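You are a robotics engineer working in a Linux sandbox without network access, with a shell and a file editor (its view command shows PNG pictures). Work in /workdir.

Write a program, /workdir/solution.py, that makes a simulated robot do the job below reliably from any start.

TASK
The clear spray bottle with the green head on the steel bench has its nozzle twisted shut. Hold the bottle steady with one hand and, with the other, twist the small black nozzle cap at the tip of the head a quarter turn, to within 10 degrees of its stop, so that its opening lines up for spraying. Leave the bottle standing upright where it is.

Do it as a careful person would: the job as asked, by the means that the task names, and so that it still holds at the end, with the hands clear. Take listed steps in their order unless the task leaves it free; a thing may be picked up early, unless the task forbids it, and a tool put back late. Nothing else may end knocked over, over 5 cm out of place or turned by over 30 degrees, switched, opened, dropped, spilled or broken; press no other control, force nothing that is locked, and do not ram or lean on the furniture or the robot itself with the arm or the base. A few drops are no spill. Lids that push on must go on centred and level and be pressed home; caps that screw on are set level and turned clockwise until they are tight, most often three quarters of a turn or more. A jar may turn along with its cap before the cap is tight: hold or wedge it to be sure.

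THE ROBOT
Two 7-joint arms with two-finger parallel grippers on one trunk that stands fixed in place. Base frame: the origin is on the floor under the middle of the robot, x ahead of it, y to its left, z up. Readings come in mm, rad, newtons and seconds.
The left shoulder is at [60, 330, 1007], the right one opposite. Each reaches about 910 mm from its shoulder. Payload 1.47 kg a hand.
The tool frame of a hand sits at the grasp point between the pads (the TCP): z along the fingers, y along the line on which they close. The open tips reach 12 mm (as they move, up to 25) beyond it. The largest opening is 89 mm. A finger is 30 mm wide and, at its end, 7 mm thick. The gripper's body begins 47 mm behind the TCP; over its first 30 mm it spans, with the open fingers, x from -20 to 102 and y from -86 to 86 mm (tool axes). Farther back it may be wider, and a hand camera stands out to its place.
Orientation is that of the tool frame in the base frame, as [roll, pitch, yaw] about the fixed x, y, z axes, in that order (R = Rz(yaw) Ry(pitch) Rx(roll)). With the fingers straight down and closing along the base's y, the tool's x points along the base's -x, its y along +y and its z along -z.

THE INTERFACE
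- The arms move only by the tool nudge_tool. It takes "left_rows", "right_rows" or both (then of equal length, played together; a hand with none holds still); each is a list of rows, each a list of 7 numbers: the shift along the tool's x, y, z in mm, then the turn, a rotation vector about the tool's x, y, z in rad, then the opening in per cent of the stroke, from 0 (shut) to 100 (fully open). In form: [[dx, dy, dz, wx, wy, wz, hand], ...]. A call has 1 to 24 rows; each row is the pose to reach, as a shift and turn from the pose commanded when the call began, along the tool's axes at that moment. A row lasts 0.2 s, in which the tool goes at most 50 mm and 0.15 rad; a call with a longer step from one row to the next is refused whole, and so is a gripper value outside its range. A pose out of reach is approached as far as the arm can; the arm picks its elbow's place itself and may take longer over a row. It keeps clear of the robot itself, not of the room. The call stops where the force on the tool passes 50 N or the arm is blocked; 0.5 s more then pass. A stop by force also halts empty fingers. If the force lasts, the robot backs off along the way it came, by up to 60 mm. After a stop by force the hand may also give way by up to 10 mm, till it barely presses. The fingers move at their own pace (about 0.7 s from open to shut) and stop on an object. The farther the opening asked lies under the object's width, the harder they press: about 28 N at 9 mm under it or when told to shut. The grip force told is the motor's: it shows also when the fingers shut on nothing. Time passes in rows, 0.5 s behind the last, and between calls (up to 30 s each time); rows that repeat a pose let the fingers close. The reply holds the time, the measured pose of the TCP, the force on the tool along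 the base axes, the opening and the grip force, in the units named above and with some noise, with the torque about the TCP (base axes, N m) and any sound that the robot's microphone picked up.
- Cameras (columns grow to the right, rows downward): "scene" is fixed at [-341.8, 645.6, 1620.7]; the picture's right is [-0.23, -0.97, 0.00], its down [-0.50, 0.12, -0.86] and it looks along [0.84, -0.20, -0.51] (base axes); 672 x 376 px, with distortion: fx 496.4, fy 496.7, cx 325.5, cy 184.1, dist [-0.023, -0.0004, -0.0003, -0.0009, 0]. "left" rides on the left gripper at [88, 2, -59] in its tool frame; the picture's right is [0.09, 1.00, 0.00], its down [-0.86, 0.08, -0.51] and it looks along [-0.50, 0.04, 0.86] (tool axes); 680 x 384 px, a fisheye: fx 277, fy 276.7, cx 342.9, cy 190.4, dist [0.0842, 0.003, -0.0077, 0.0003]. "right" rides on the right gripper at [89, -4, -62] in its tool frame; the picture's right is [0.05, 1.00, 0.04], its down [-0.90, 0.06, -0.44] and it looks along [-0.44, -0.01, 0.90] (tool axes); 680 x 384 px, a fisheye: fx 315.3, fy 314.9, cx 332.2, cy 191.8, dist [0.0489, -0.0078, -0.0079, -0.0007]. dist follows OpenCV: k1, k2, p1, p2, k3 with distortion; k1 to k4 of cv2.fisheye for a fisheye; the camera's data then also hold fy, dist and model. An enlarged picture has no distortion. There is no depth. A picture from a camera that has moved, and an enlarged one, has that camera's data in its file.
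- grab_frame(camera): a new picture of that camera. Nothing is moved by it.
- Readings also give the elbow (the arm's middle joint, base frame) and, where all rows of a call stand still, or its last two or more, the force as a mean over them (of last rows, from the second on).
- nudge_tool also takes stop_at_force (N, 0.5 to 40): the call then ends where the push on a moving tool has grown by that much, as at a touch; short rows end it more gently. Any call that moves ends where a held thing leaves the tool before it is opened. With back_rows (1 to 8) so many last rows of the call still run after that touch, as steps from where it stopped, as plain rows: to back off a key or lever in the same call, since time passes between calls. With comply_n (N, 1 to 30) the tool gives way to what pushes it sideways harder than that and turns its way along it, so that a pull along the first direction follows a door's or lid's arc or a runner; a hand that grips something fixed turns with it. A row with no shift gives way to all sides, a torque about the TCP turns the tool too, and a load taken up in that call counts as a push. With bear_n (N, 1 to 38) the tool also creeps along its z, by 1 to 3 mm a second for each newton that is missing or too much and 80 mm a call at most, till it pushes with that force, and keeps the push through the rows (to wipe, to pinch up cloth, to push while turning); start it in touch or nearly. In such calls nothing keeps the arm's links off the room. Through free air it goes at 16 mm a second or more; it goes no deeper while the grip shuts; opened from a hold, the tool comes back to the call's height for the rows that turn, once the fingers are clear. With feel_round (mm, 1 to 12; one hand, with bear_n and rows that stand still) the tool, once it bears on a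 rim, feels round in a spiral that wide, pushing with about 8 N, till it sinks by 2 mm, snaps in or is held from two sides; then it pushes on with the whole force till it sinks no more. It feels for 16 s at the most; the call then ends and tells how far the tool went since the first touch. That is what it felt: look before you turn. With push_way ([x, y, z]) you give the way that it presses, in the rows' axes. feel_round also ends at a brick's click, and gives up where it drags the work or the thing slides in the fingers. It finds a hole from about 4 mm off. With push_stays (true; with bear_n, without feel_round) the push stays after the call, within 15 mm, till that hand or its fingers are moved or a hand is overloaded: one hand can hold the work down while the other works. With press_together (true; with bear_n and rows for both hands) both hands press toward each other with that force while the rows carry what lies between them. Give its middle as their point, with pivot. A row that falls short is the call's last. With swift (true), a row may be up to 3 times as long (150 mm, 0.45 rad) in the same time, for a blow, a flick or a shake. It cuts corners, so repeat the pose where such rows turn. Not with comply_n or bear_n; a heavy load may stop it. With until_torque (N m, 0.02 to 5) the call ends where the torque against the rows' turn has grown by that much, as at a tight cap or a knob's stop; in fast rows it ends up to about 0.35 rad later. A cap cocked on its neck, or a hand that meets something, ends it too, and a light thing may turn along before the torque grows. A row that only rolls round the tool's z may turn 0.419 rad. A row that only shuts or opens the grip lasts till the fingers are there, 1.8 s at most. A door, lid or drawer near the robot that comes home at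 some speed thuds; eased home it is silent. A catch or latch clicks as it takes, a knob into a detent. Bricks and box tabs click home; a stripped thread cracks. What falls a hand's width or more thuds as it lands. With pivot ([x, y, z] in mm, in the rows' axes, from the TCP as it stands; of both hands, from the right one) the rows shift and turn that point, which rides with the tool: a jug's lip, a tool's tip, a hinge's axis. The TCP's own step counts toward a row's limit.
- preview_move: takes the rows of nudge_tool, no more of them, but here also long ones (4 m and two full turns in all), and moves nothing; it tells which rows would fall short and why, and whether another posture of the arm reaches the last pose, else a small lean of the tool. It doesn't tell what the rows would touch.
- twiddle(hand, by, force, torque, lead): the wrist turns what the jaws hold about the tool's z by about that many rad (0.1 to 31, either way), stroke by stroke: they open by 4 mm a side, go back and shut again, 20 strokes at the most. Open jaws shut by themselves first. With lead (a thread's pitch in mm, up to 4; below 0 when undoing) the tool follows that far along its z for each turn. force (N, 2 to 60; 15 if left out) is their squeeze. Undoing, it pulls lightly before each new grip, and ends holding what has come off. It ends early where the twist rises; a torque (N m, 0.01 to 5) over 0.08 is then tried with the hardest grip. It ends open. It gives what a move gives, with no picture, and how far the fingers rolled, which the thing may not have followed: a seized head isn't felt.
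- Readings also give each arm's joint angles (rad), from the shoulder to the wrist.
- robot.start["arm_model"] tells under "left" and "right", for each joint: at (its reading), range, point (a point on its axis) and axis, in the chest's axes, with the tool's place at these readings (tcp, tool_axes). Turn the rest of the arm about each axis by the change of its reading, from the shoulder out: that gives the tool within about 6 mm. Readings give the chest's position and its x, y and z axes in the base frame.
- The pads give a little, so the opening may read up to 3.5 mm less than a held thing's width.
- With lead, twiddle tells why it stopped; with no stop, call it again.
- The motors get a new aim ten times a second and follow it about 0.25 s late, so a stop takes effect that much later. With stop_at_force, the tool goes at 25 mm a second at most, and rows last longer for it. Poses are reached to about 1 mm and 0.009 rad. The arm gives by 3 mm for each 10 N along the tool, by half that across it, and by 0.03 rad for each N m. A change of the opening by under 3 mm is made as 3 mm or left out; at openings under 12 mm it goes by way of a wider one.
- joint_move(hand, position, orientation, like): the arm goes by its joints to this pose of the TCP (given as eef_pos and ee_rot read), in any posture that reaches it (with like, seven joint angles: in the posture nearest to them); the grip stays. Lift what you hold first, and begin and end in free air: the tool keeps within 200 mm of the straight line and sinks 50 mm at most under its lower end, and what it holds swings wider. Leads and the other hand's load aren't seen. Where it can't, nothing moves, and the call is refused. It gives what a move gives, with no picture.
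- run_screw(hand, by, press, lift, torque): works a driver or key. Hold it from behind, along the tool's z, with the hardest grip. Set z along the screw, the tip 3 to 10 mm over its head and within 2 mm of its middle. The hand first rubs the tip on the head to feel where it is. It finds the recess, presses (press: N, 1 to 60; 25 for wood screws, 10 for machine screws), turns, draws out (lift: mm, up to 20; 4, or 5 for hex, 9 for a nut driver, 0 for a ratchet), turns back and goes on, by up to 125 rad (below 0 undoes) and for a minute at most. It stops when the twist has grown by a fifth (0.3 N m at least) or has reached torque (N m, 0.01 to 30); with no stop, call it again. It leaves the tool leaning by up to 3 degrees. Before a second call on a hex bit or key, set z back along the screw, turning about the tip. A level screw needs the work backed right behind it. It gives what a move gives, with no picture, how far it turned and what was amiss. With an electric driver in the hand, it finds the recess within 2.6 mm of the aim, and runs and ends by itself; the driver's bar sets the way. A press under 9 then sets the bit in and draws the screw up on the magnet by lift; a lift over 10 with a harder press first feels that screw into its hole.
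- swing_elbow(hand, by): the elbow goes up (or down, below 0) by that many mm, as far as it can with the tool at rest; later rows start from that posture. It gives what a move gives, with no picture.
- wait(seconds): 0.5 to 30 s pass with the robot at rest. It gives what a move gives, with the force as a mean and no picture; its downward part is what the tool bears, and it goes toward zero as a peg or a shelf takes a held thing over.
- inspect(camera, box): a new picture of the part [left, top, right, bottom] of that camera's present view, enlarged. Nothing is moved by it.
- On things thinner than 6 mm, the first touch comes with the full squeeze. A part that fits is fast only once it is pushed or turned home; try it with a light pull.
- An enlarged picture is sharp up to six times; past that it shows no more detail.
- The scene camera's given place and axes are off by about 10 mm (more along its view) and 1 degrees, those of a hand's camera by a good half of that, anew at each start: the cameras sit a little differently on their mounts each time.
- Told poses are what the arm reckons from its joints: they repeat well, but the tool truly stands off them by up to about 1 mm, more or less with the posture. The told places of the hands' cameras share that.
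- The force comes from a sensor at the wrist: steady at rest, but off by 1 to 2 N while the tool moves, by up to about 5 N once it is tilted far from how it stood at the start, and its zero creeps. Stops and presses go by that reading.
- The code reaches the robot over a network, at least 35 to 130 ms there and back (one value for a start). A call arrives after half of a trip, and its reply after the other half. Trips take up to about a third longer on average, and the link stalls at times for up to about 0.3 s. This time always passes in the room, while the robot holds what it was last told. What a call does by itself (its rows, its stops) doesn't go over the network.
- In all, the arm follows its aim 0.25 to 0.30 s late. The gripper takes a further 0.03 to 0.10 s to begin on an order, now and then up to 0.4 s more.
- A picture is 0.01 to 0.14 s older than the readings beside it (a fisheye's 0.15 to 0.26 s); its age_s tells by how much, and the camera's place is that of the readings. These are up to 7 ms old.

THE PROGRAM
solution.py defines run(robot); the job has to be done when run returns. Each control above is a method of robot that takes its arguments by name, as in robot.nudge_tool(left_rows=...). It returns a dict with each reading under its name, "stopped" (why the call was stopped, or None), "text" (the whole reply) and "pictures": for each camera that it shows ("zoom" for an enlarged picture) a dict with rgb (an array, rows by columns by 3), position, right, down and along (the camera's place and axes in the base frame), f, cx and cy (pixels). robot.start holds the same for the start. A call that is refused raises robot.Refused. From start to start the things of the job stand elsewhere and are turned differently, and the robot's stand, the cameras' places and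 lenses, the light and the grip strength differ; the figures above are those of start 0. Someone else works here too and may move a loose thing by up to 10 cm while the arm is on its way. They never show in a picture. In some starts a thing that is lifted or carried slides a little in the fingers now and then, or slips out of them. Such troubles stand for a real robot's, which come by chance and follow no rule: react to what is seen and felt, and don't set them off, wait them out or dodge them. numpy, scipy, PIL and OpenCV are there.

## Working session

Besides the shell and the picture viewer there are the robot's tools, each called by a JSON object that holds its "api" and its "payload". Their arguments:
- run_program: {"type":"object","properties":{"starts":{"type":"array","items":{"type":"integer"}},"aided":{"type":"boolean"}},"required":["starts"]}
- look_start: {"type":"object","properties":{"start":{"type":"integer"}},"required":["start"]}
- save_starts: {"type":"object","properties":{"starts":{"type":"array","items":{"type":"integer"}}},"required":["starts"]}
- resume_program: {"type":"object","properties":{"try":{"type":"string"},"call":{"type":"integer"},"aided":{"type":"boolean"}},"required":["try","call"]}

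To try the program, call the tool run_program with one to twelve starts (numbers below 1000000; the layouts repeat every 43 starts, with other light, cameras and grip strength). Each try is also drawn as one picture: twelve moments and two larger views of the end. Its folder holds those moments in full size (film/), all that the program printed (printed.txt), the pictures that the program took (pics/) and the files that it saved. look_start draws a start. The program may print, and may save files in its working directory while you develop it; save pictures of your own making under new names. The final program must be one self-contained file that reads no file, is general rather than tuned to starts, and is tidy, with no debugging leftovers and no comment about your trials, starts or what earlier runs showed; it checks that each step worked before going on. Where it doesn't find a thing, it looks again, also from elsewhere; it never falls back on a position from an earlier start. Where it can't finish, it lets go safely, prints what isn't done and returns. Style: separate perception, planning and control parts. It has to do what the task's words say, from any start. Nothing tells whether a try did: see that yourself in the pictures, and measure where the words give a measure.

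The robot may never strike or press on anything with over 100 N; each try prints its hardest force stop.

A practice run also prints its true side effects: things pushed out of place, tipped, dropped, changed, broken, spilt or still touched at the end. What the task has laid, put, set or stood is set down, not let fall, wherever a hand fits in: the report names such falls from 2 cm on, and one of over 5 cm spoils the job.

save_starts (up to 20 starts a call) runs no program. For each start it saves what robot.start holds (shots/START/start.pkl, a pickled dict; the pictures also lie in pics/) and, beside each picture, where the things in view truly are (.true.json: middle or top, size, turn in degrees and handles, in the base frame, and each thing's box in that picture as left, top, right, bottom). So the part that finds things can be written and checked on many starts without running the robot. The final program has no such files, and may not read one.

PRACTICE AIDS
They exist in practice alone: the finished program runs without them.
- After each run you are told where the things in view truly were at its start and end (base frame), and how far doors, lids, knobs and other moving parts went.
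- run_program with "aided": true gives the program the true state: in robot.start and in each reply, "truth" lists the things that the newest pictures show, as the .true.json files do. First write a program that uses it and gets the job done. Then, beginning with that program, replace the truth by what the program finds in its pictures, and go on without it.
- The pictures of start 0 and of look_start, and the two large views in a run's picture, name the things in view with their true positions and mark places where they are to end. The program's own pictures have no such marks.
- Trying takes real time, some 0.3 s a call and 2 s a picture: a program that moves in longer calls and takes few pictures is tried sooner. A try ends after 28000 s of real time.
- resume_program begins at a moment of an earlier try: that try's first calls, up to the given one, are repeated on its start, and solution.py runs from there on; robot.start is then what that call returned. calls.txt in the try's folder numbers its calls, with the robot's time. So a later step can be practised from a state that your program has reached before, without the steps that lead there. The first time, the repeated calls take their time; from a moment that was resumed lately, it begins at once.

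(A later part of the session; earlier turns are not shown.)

View /workdir/v/b1040.png

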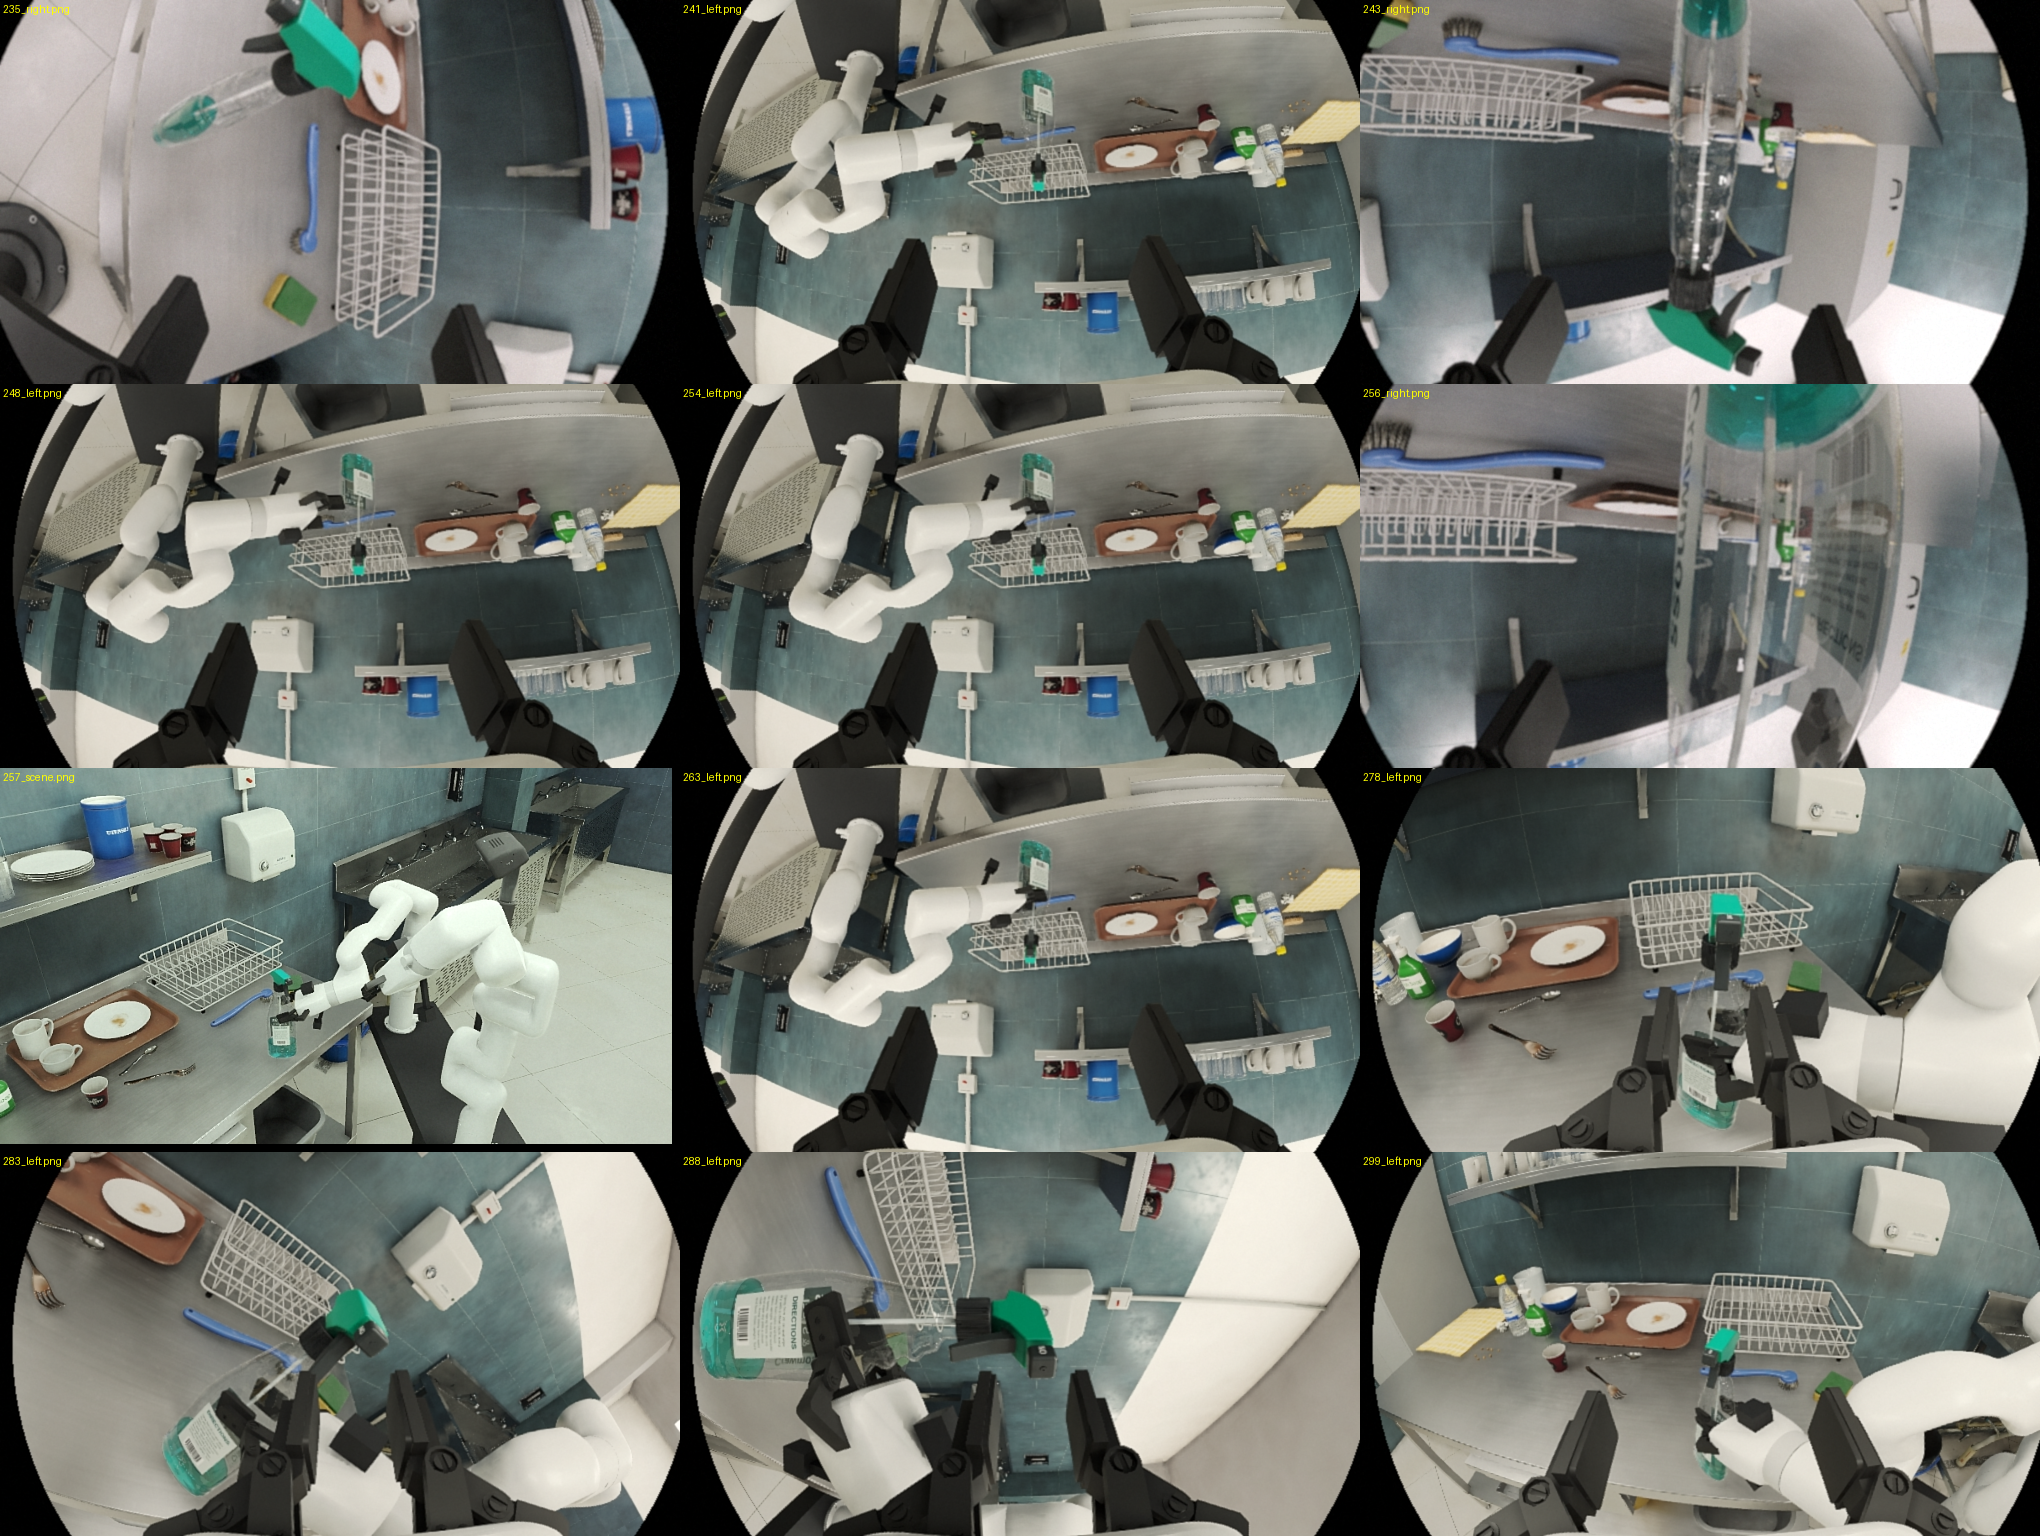

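{"api": "run_program", "payload": {"starts": [1040], "aided": true}}

```text
start 1040: the program ran to its end; ended at 1281 s after 1506 calls; force stops 0; side effects: none; picture: runs/029_start1040/film.png
truly, at the start (base frame, mm): spray bottle middle [559.0, -30.0, 1041.0], turned -8.0 degrees; spray nozzle middle [535.0, 20.0, 1209.0], turned to 0.0 degrees (shut 0.0, open 90.0); spray head middle [556.0, -25.0, 1186.0], turned -8.0 degrees; spray trigger middle [543.0, 3.0, 1178.0], turned to -0.0 degrees (shut 0.0, open 20.0)
truly, at the end (base frame, mm): spray bottle middle [560.0, -37.0, 1041.0], turned -7.0 degrees; spray nozzle middle [536.0, 12.0, 1209.0], turned to 0.0 degrees (shut 0.0, open 90.0); spray head middle [558.0, -32.0, 1186.0], turned -7.0 degrees; spray trigger middle [544.0, -5.0, 1178.0], turned to -0.0 degrees (shut 0.0, open 20.0)
truly, parts that move: spray nozzle turns from 0 (shut) to 90 (open) degrees: 0 at the start, 0 to 0 on the way, 0 at the end; spray trigger turns from 0 (shut) to 20 (open) degrees: -0 at the start, -0 to -0 on the way, -0 at the end
Trying again: the cap is not seen clearly.
Trying again: the cap is not seen clearly.
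Trying again: the cap is not seen clearly.
Trying again: the cap is not seen clearly.
Trying again: the cap is not seen clearly.
Trying again: the cap is not seen clearly.
Trying again: the bottle has moved.
Trying again: the cap is not seen clearly.
Trying again: the cap is not seen clearly.
Trying again: the cap is not seen clearly.
Trying again: the cap is not seen clearly.
Trying again: the cap is not seen clearly.
Trying again: the cap is not seen clearly.
Trying again: the cap is not seen clearly.
Trying again: the cap is not seen clearly.
Trying again: the cap is not seen clearly.
Trying again: the cap is not seen clearly.
Trying again: the cap is not seen clearly.
Not done: twisting the nozzle open (the cap is not seen clearly).
```

```bash
cd /workdir/runs/029_start1040; grep -v "^> travel\|TRAVEL" dbg.txt | sed -e 's/ q \[.*\]//' -e 's/Fo \[[^]]*\]//' | cut -c1-150 | head -150
```

```text
> survey
   follow left t 2.7 [304.9, 240.7, 1357.6] F [-1.9, -0.8, -0.9]  tw -0.00 op 89.0 0.1  err 0.8 0.006
   follow left t 4.8 [329.2, 290.3, 1372.0] F [-3.1, -1.2, -0.6]  tw -0.01 op 89.0 0.1  err 0.9 0.007
   follow left t 7.1 [379.1, 419.2, 1316.7] F [-3.6, 0.5, -0.4]  tw 0.01 op 89.0 0.1  err 0.8 0.003
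   follow right t 10.5 [337.5, -120.0, 1307.2] F [0.3, 0.7, -0.1]  tw 0.01 op 89.0 0.0  err 0.7 0.003
   follow right t 12.4 [379.8, -152.5, 1321.3] F [0.6, 0.4, -0.4]  tw 0.01 op 89.0 0.1  err 0.3 0.003
   follow right t 14.7 [426.7, -267.3, 1315.1] F [0.3, 0.0, 0.0]  tw -0.00 op 89.0 0.1  err 0.7 0.008
   view 0 left NONE None
   view 1 left NONE None
   view 2 right d332 share 0.93 hd 116.2
   locate n1 [ 544.61  -51.45 1225.95] hd 116.1 lean 0.0 s 1.030 misfit 1.5 sd 23.3 ERR [-17.41  22.81  16.94] true hd 116 tilt 0 now 0.0
   view 3 left d475 share 0.74 hd 113.2
   locate n2 [ 546.17  -45.37 1224.98] hd 114.0 lean 0.9 s 1.077 misfit 13.3 sd 9.7 ERR [-11.16  16.56  14.98] true hd 116 tilt 0 now 0.0
   follow left t 19.1 [429.6, 325.8, 1311.2] F [-3.0, -0.2, -0.7]  tw 0.00 op 89.0 0.1  err 0.8 0.007
   follow left t 20.6 [436.2, 199.3, 1336.6] F [-3.5, 0.1, -0.1]  tw -0.02 op 89.0 0.0  err 0.6 0.008
   follow left t 22.6 [436.9, 121.8, 1361.7] F [-2.7, -0.1, -1.3]  tw 0.01 op 89.0 0.0  err 0.7 0.008
   view 4 left d316 share 0.98 hd 116.3
   locate n3 [ 559.45  -29.42 1227.86] hd 116.7 lean 0.1 s 1.083 misfit 37.5 sd 5.7 ERR [-1.49  0.36 18.9 ] true hd 116 tilt 0 now 0.0
   follow right t 26.2 [447.8, -219.6, 1326.4] F [0.0, -0.1, 0.2]  tw 0.01 op 89.0 0.1  err 0.6 0.003
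   follow right t 27.5 [454.0, -190.8, 1355.5] F [0.1, 0.0, 0.1]  tw 0.00 op 89.0 0.0  err 0.6 0.003
   follow right t 28.8 [450.5, -145.1, 1379.7] F [0.3, 0.3, 0.4]  tw -0.01 op 89.0 0.0  err 0.7 0.004
   view 5 right d282 share 1.00 hd 116.0
   locate n4 [ 556.53  -31.54 1213.67] hd 118.8 lean 0.9 s 1.104 misfit 105.8 sd 2.5 ERR [-0.83  5.92  5.55] true hd 116 tilt 0 now 0.0
   locate n1 [ 546.53  -23.86 1226.95] hd 116.9 lean 0.0 s 1.083 misfit 1.0 sd 6.2 ERR [ 9.3   9.56 17.93] true hd 116 tilt 0 now 0.0
   locate n1 [ 546.53  -23.86 1226.95] hd 116.9 lean 0.0 s 1.083 misfit 1.0 sd 6.2 ERR [ 9.3   9.56 17.93] true hd 116 tilt 0 now 0.0
   follow left t 32.4 [464.0, 281.1, 1315.1] F [-2.9, -0.6, -0.9]  tw 0.00 op 89.0 0.1  err 0.4 0.002
   follow left t 34.0 [417.4, 333.7, 1328.9] F [-3.3, -0.3, -1.0]  tw 0.00 op 89.0 0.1  err 0.7 0.004
   follow left t 35.5 [373.8, 401.2, 1327.6] F [-3.3, -0.2, 0.0]  tw 0.01 op 89.0 0.1  err 0.8 0.005
   view 6 left NONE None
   follow right t 38.8 [426.6, -123.5, 1373.8] F [0.0, 0.2, 0.3]  tw -0.01 op 89.0 0.1  err 0.3 0.005
   follow right t 40.4 [408.6, -123.9, 1371.6] F [0.1, 0.1, 0.2]  tw -0.00 op 89.0 0.0  err 0.8 0.006
   follow right t 41.8 [420.5, -156.6, 1336.7] F [0.0, 0.4, 0.3]  tw -0.01 op 89.0 0.0  err 1.0 0.008
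   view 7 right d282 share 1.00 hd 115.6
   locate n2 [ 553.6   -32.53 1216.16] hd 115.8 lean 0.1 s 1.065 misfit 58.9 sd 3.0 ERR [-2.66  6.08  7.09] true hd 116 tilt 0 now 0.0
   locate n1 [ 560.83  -31.47 1227.73] hd 116.6 lean 0.2 s 1.089 misfit 2.2 sd 5.2 ERR [-3.74 -0.05 18.57] true hd 116 tilt 0 now 0.0
   locate n1 [ 560.83  -31.47 1227.73] hd 116.6 lean 0.2 s 1.089 misfit 2.2 sd 5.2 ERR [-3.74 -0.05 18.57] true hd 116 tilt 0 now 0.0
   follow left t 45.7 [346.7, 406.2, 1347.4] F [-3.3, 0.3, -0.9]  tw 0.01 op 89.0 0.0  err 0.7 0.004
   follow left t 47.9 [326.4, 354.9, 1337.4] F [-2.5, 0.8, -1.0]  tw 0.01 op 89.0 0.1  err 0.4 0.004
   follow left t 49.6 [326.3, 372.9, 1343.8] F [-1.9, 1.3, -1.6]  tw -0.01 op 89.0 0.0  err 0.7 0.003
   view 8 left NONE None
   follow right t 52.6 [390.4, -151.8, 1329.6] F [0.1, 0.1, 0.3]  tw 0.02 op 89.0 0.1  err 0.7 0.006
   follow right t 54.6 [399.9, -213.0, 1319.8] F [0.2, 0.0, 0.0]  tw 0.01 op 89.0 0.1  err 0.5 0.005
   follow right t 56.1 [388.1, -230.9, 1301.7] F [-0.2, 0.2, -0.1]  tw -0.00 op 89.0 0.1  err 0.5 0.007
   view 9 right d331 share 0.91 hd 116.0
   locate n2 [ 564.1   -28.45 1208.99] hd 116.2 lean 0.0 s 1.094 misfit 66.9 sd 3.2 ERR [-2.15 -4.71  0.02] true hd 116 tilt 0 now 0.0
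   locate n1 [ 560.12  -47.97 1226.46] hd 114.9 lean 0.6 s 1.078 misfit 4.0 sd 6.2 ERR [-19.06   5.79  16.69] true hd 116 tilt 0 now 0.0
   locate n1 [ 560.12  -47.97 1226.46] hd 114.9 lean 0.6 s 1.078 misfit 4.0 sd 6.2 ERR [-19.06   5.79  16.69] true hd 116 tilt 0 now 0.0
   follow left t 59.4 [399.6, 339.7, 1365.4] F [-1.7, 1.4, -1.3]  tw -0.00 op 89.0 0.0  err 1.4 0.003
   follow left t 60.9 [431.6, 233.3, 1343.0] F [-2.1, 1.5, -2.0]  tw 0.00 op 89.0 0.1  err 1.1 0.008
   follow left t 62.8 [393.5, 109.4, 1330.0] F [-1.5, 1.9, -1.7]  tw -0.00 op 89.0 0.1  err 1.4 0.005
   view 10 left d316 share 0.98 hd 116.3
   locate n2 [ 565.92  -28.49 1213.91] hd 116.7 lean 1.6 s 1.056 misfit 55.3 sd 3.0 ERR [-4.79 -5.83  6.49] true hd 116 tilt 0 now 0.0
   locate n1 [ 554.25   -8.93 1224.25] hd 117.4 lean 2.0 s 1.058 misfit 13.9 sd 6.2 ERR [18.38 -3.75 16.48] true hd 116 tilt 0 now 0.0
   locate n1 [ 554.25   -8.93 1224.25] hd 117.4 lean 2.0 s 1.058 misfit 13.9 sd 6.2 ERR [18.38 -3.75 16.48] true hd 116 tilt 0 now 0.0
   follow right t 66.0 [403.1, -220.4, 1319.6] F [-0.2, 0.1, 0.0]  tw 0.00 op 89.0 0.0  err 0.7 0.009
   follow right t 67.2 [411.1, -194.4, 1340.5] F [-0.3, 0.3, -0.1]  tw 0.01 op 89.0 0.0  err 0.7 0.008
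   follow right t 68.9 [422.0, -153.0, 1339.4] F [-0.4, 0.3, 0.7]  tw 0.01 op 89.0 0.0  err 0.6 0.006
   view 11 right d283 share 1.00 hd 115.6
   locate n2 [ 560.19  -21.66 1218.14] hd 116.9 lean 1.1 s 1.048 misfit 41.8 sd 3.7 ERR [ 3.53 -3.62 10.1 ] true hd 116 tilt 0 now 0.0
  HOLDS 2.5s [('right', 0.42, 'dip 28 up 0 turn 0')]
> take_hold
   view 12 left d316 share 0.98 hd 116.3
   locate n3 [ 560.67  -21.31 1217.95] hd 116.9 lean 1.5 s 1.042 misfit 46.8 sd 3.7 ERR [ 3.38 -4.16 10.26] true hd 116 tilt 0 now 0.0
   follow right t 76.5 [412.2, -86.1, 1282.8] F [0.0, 0.2, 0.1]  tw 0.00 op 89.0 0.1  err 0.6 0.008
   view 13 left d316 share 0.98 hd 116.2
   locate n3 [ 560.67  -21.3  1217.94] hd 116.9 lean 1.6 s 1.042 misfit 47.1 sd 3.7 ERR [ 3.39 -4.18 10.25] true hd 116 tilt 0 now 0.0
   follow right t 80.1 [431.4, -60.4, 1221.6] F [-0.1, -0.1, -0.1]  tw -0.01 op 89.0 0.0  err 0.7 0.006
   view 14 left d316 share 0.98 hd 116.2
   locate n3 [ 560.66  -21.31 1217.96] hd 116.9 lean 1.6 s 1.042 misfit 47.0 sd 3.7 ERR [ 3.38 -4.15 10.28] true hd 116 tilt 0 now 0.0
   follow right t 83.6 [444.6, -8.0, 1146.3] F [-0.2, 0.7, 0.0]  tw 0.00 op 89.0 0.0  err 0.4 0.004
   view 15 left d316 share 0.98 hd 116.3
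   locate n3 [ 560.66  -21.31 1217.96] hd 116.9 lean 1.6 s 1.042 misfit 46.8 sd 3.7 ERR [ 3.38 -4.14 10.27] true hd 116 tilt 0 now 0.0
   follow right t 87.7 [484.0, -11.8, 1117.5] F [-0.2, 0.2, 0.4]  tw -0.00 op 89.0 0.0  err 0.7 0.002
   view 16 left d316 share 0.98 hd 116.3
   locate n3 [ 560.66  -21.31 1217.95] hd 116.9 lean 1.6 s 1.042 misfit 46.9 sd 3.7 ERR [ 3.39 -4.15 10.26] true hd 116 tilt 0 now 0.0
   follow right t 92.9 [550.3, -20.5, 1082.6] F [0.0, 0.3, 0.3]  tw -0.00 op 89.0 0.1  err 0.7 0.009
   view 17 left d316 share 0.98 hd 116.2
   locate n3 [ 560.66  -21.31 1217.94] hd 116.9 lean 1.5 s 1.042 misfit 46.9 sd 3.7 ERR [ 3.39 -4.17 10.24] true hd 116 tilt 0 now 0.0
   grip right t 95.9 [550.1, -20.8, 1082.6] F [0.0, -0.2, 0.4]  tw -0.02 op 57.9 0.2  
   grip right t 97.3 [550.1, -20.8, 1082.7] F [0.0, -0.1, 0.5]  tw -0.01 op 48.0 0.2  
   grip right t 98.7 [550.0, -20.8, 1083.0] F [-0.2, 0.1, 1.3]  tw 0.01 op 40.3 6.6  
   grip right t 99.9 [549.9, -20.8, 1083.0] F [-0.1, 0.3, 0.5]  tw 0.04 op 39.0 12.3  
   forget
> carry
> twist_cap
> face_cap
   view 18 left d306 share 1.00 hd 117.0
   locate n1 [ 564.7    -9.16 1217.54] hd 117.1 lean 0.6 s 1.043 misfit 8.9 sd 4.3 ERR [ 0.28 -3.62 11.08] true hd 116 tilt 3 now 0.0
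   grip left t 102.6 [393.5, 108.8, 1331.0] F [-2.1, 0.8, -1.7]  tw -0.00 op 32.0 0.0  
   follow left t 103.8 [442.7, 99.5, 1285.5] F [-2.5, 1.1, -1.5]  tw -0.01 op 32.0 0.0  err 0.6 0.006
   follow left t 104.8 [482.9, 107.0, 1258.6] F [-2.9, 0.7, -1.2]  tw 0.00 op 32.0 0.1  err 1.5 0.002
   follow left t 105.9 [504.9, 109.9, 1218.2] F [-3.2, 0.6, -0.8]  tw -0.02 op 32.0 0.0  err 1.2 0.009
   follow left t 106.8 [503.7, 109.2, 1219.0] F [-2.9, 0.8, -1.2]  tw 0.00 op 32.0 0.1  err 0.4 0.007
   view 19 left d209 share 1.00 hd 116.2
   locate n2 [ 567.33   -9.75 1215.37] hd 116.6 lean 0.2 s 1.049 misfit 15.4 sd 2.9 ERR [-0.28 -6.63  8.57] true hd 116 tilt 3 now 0.0
   follow left t 110.4 [510.6, 96.3, 1218.7] F [-3.1, 0.8, -1.4]  tw -0.02 op 32.0 0.1  err 0.5 0.006
   view 20 left d193 share 0.97 hd 115.6
   locate n3 [ 567.35  -15.11 1209.79] hd 116.2 lean 0.1 s 1.036 misfit 68.4 sd 1.3 ERR [-5.74 -4.64  2.73] true hd 116 tilt 3 now 0.0
   follow left t 114.4 [517.7, 83.2, 1218.6] F [-2.7, 0.5, -1.1]  tw -0.01 op 32.0 0.1  err 0.6 0.006
   view 21 left d188 share 0.76 hd 118.2
   locate n3 [ 566.05  -16.76 1208.51] hd 115.9 lean 1.0 s 1.025 misfit 114.1 sd 1.1 ERR [-7.21 -3.06  0.47] true hd 116 tilt 3 now 0.0
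Trying again: the cap is not seen clearly.
> leave_cap
> let_go
   follow left t 118.1 [487.7, 198.0, 1243.3] F [-2.8, 0.9, -1.5]  tw 0.02 op 32.0 0.0  err 1.1 0.008
   follow left t 119.7 [428.1, 307.2, 1293.6] F [-2.7, 1.0, -1.6]  tw -0.01 op 32.0 0.1  err 1.1 0.004
   follow left t 121.2 [339.4, 385.2, 1325.4] F [-1.9, 1.3, -0.8]  tw 0.01 op 32.0 0.1  err 0.8 0.003
   grip left t 123.8 [339.6, 385.2, 1325.5] F [-2.1, 1.2, -1.1]  tw -0.00 op 88.3 0.1  
> twist_cap
> face_cap
   view 22 left d523 share 1.00 hd 116.0
   locate n3 [ 576.26  -13.98 1207.87] hd 117.2 lean 0.7 s 1.069 misfit 145.9 sd 2.0 ERR [ -7.26 -12.08   1.  ] true hd 116 tilt 3 now 0.0
   grip left t 126.6 [339.6, 385.2, 1325.5] F [-2.1, 1.2, -1.1]  tw -0.00 op 32.0 0.0  
   follow left t 127.8 [425.3, 325.1, 1301.4] F [-2.9, 1.4, -1.0]  tw -0.00 op 32.0 0.1  err 1.3 0.008
   follow left t 129.1 [485.7, 235.0, 1272.0] F [-2.7, 1.1, -1.2]  tw 0.01 op 32.0 0.1  err 1.2 0.011
   follow left t 130.6 [507.2, 109.3, 1215.5] F [-3.2, 0.8, -1.0]  tw 0.01 op 32.0 0.1  err 0.6 0.006
   follow left t 131.4 [507.8, 109.0, 1215.7] F [-3.3, 0.4, -0.9]  tw 0.01 op 32.0 0.0  err 0.5 0.004
   view 23 left d201 share 0.98 hd 116.2
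   locate n3 [ 568.57  -10.63 1214.25] hd 116.9 lean 1.3 s 1.051 misfit 31.6 sd 2.8 ERR [-2.48 -6.81  7.35] true hd 116 tilt 3 now 0.0
   follow left t 135.1 [514.4, 96.7, 1216.7] F [-3.2, 0.2, -1.5]  tw 0.02 op 32.0 0.1  err 1.1 0.003
   view 24 left d191 share 0.92 hd 115.3
   locate n3 [ 567.87  -15.86 1208.84] hd 116.3 lean 0.2 s 1.038 misfit 77.1 sd 1.3 ERR [-7.45 -4.21  2.  ] true hd 116 tilt 3 now 0.0
   follow left t 139.0 [521.2, 82.3, 1216.1] F [-3.1, 0.5, -1.1]  tw 0.01 op 32.0 0.0  err 0.5 0.000
   view 25 left d183 share 0.88 hd 117.0
   locate n3 [ 566.29  -16.83 1208.32] hd 115.9 lean 1.1 s 1.024 misfit 118.4 sd 1.1 ERR [-8.31 -2.82  0.26] true hd 116 tilt 3 now 0.0
Trying again: the cap is not seen clearly.
> leave_cap
> let_go
   follow left t 142.5 [490.4, 84.6, 1275.4] F [-3.1, 1.0, -1.3]  tw 0.01 op 32.0 0.0  err 1.1 0.005
   follow left t 144.7 [440.1, 96.9, 1301.3] F [-2.0, 1.4, -1.5]  tw 0.00 op 32.0 0.0  err 1.1 0.008
   follow left t 146.8 [393.5, 117.0, 1326.6] F [-1.5, 1.6, -1.8]  tw -0.02 op 32.0 0.0  err 0.6 0.009
   grip left t 149.4 [393.6, 117.4, 1326.8] F [-1.4, 2.0, -1.7]  tw -0.00 op 89.0 0.1  
> carry
> leave_bottle
> let_go
   grip right t 150.8 [549.9, -20.6, 1083.1] F [-0.3, -0.2, 0.3]  tw 0.01 op 50.9 0.2  
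   grip right t 152.4 [549.9, -20.6, 1083.0] F [-0.2, 0.0, 0.1]  tw 0.01 op 89.0 0.1  
   forget
   follow right t 153.9 [484.3, -12.3, 1117.8] F [0.3, 0.0, 0.3]  tw 0.01 op 89.0 0.0  err 0.5 0.002
   follow right t 155.1 [445.1, -7.9, 1146.1] F [0.2, -0.1, 0.3]  tw 0.00 op 89.0 0.0  err 0.8 0.002
   follow right t 157.8 [429.0, -107.5, 1186.3] F [0.0, 0.3, 0.4]  tw 0.01 op 89.0 0.1  err 1.4 0.005
   follow right t 159.9 [425.8, -146.9, 1252.9] F [0.1, -0.2, -0.1]  tw 0.01 op 89.0 0.0  err 0.3 0.004
   follow right t 162.5 [421.8, -156.2, 1338.7] F [0.2, -0.3, -0.1]  tw 0.01 op 89.0 0.0  err 0.7 0.004
> survey
   follow left t 165.7 [407.2, 232.7, 1351.1] F [-1.7, 1.5, -2.1]  tw -0.01 op 89.0 0.0  err 0.7 0.005
   follow left t 166.9 [372.0, 314.5, 1351.8] F [-1.8, 1.9, -1.6]  tw -0.01 op 89.0 0.1  err 0.9 0.004
   follow left t 168.6 [328.9, 374.5, 1340.5] F [-1.7, 1.9, -1.6]  tw -0.01 op 89.0 0.1  err 0.3 0.002
   view 26 left NONE None
   view 27 left NONE None
   follow right t 172.2 [396.4, -156.0, 1321.9] F [0.4, -0.2, 0.0]  tw 0.01 op 89.0 0.1  err 0.4 0.009
```

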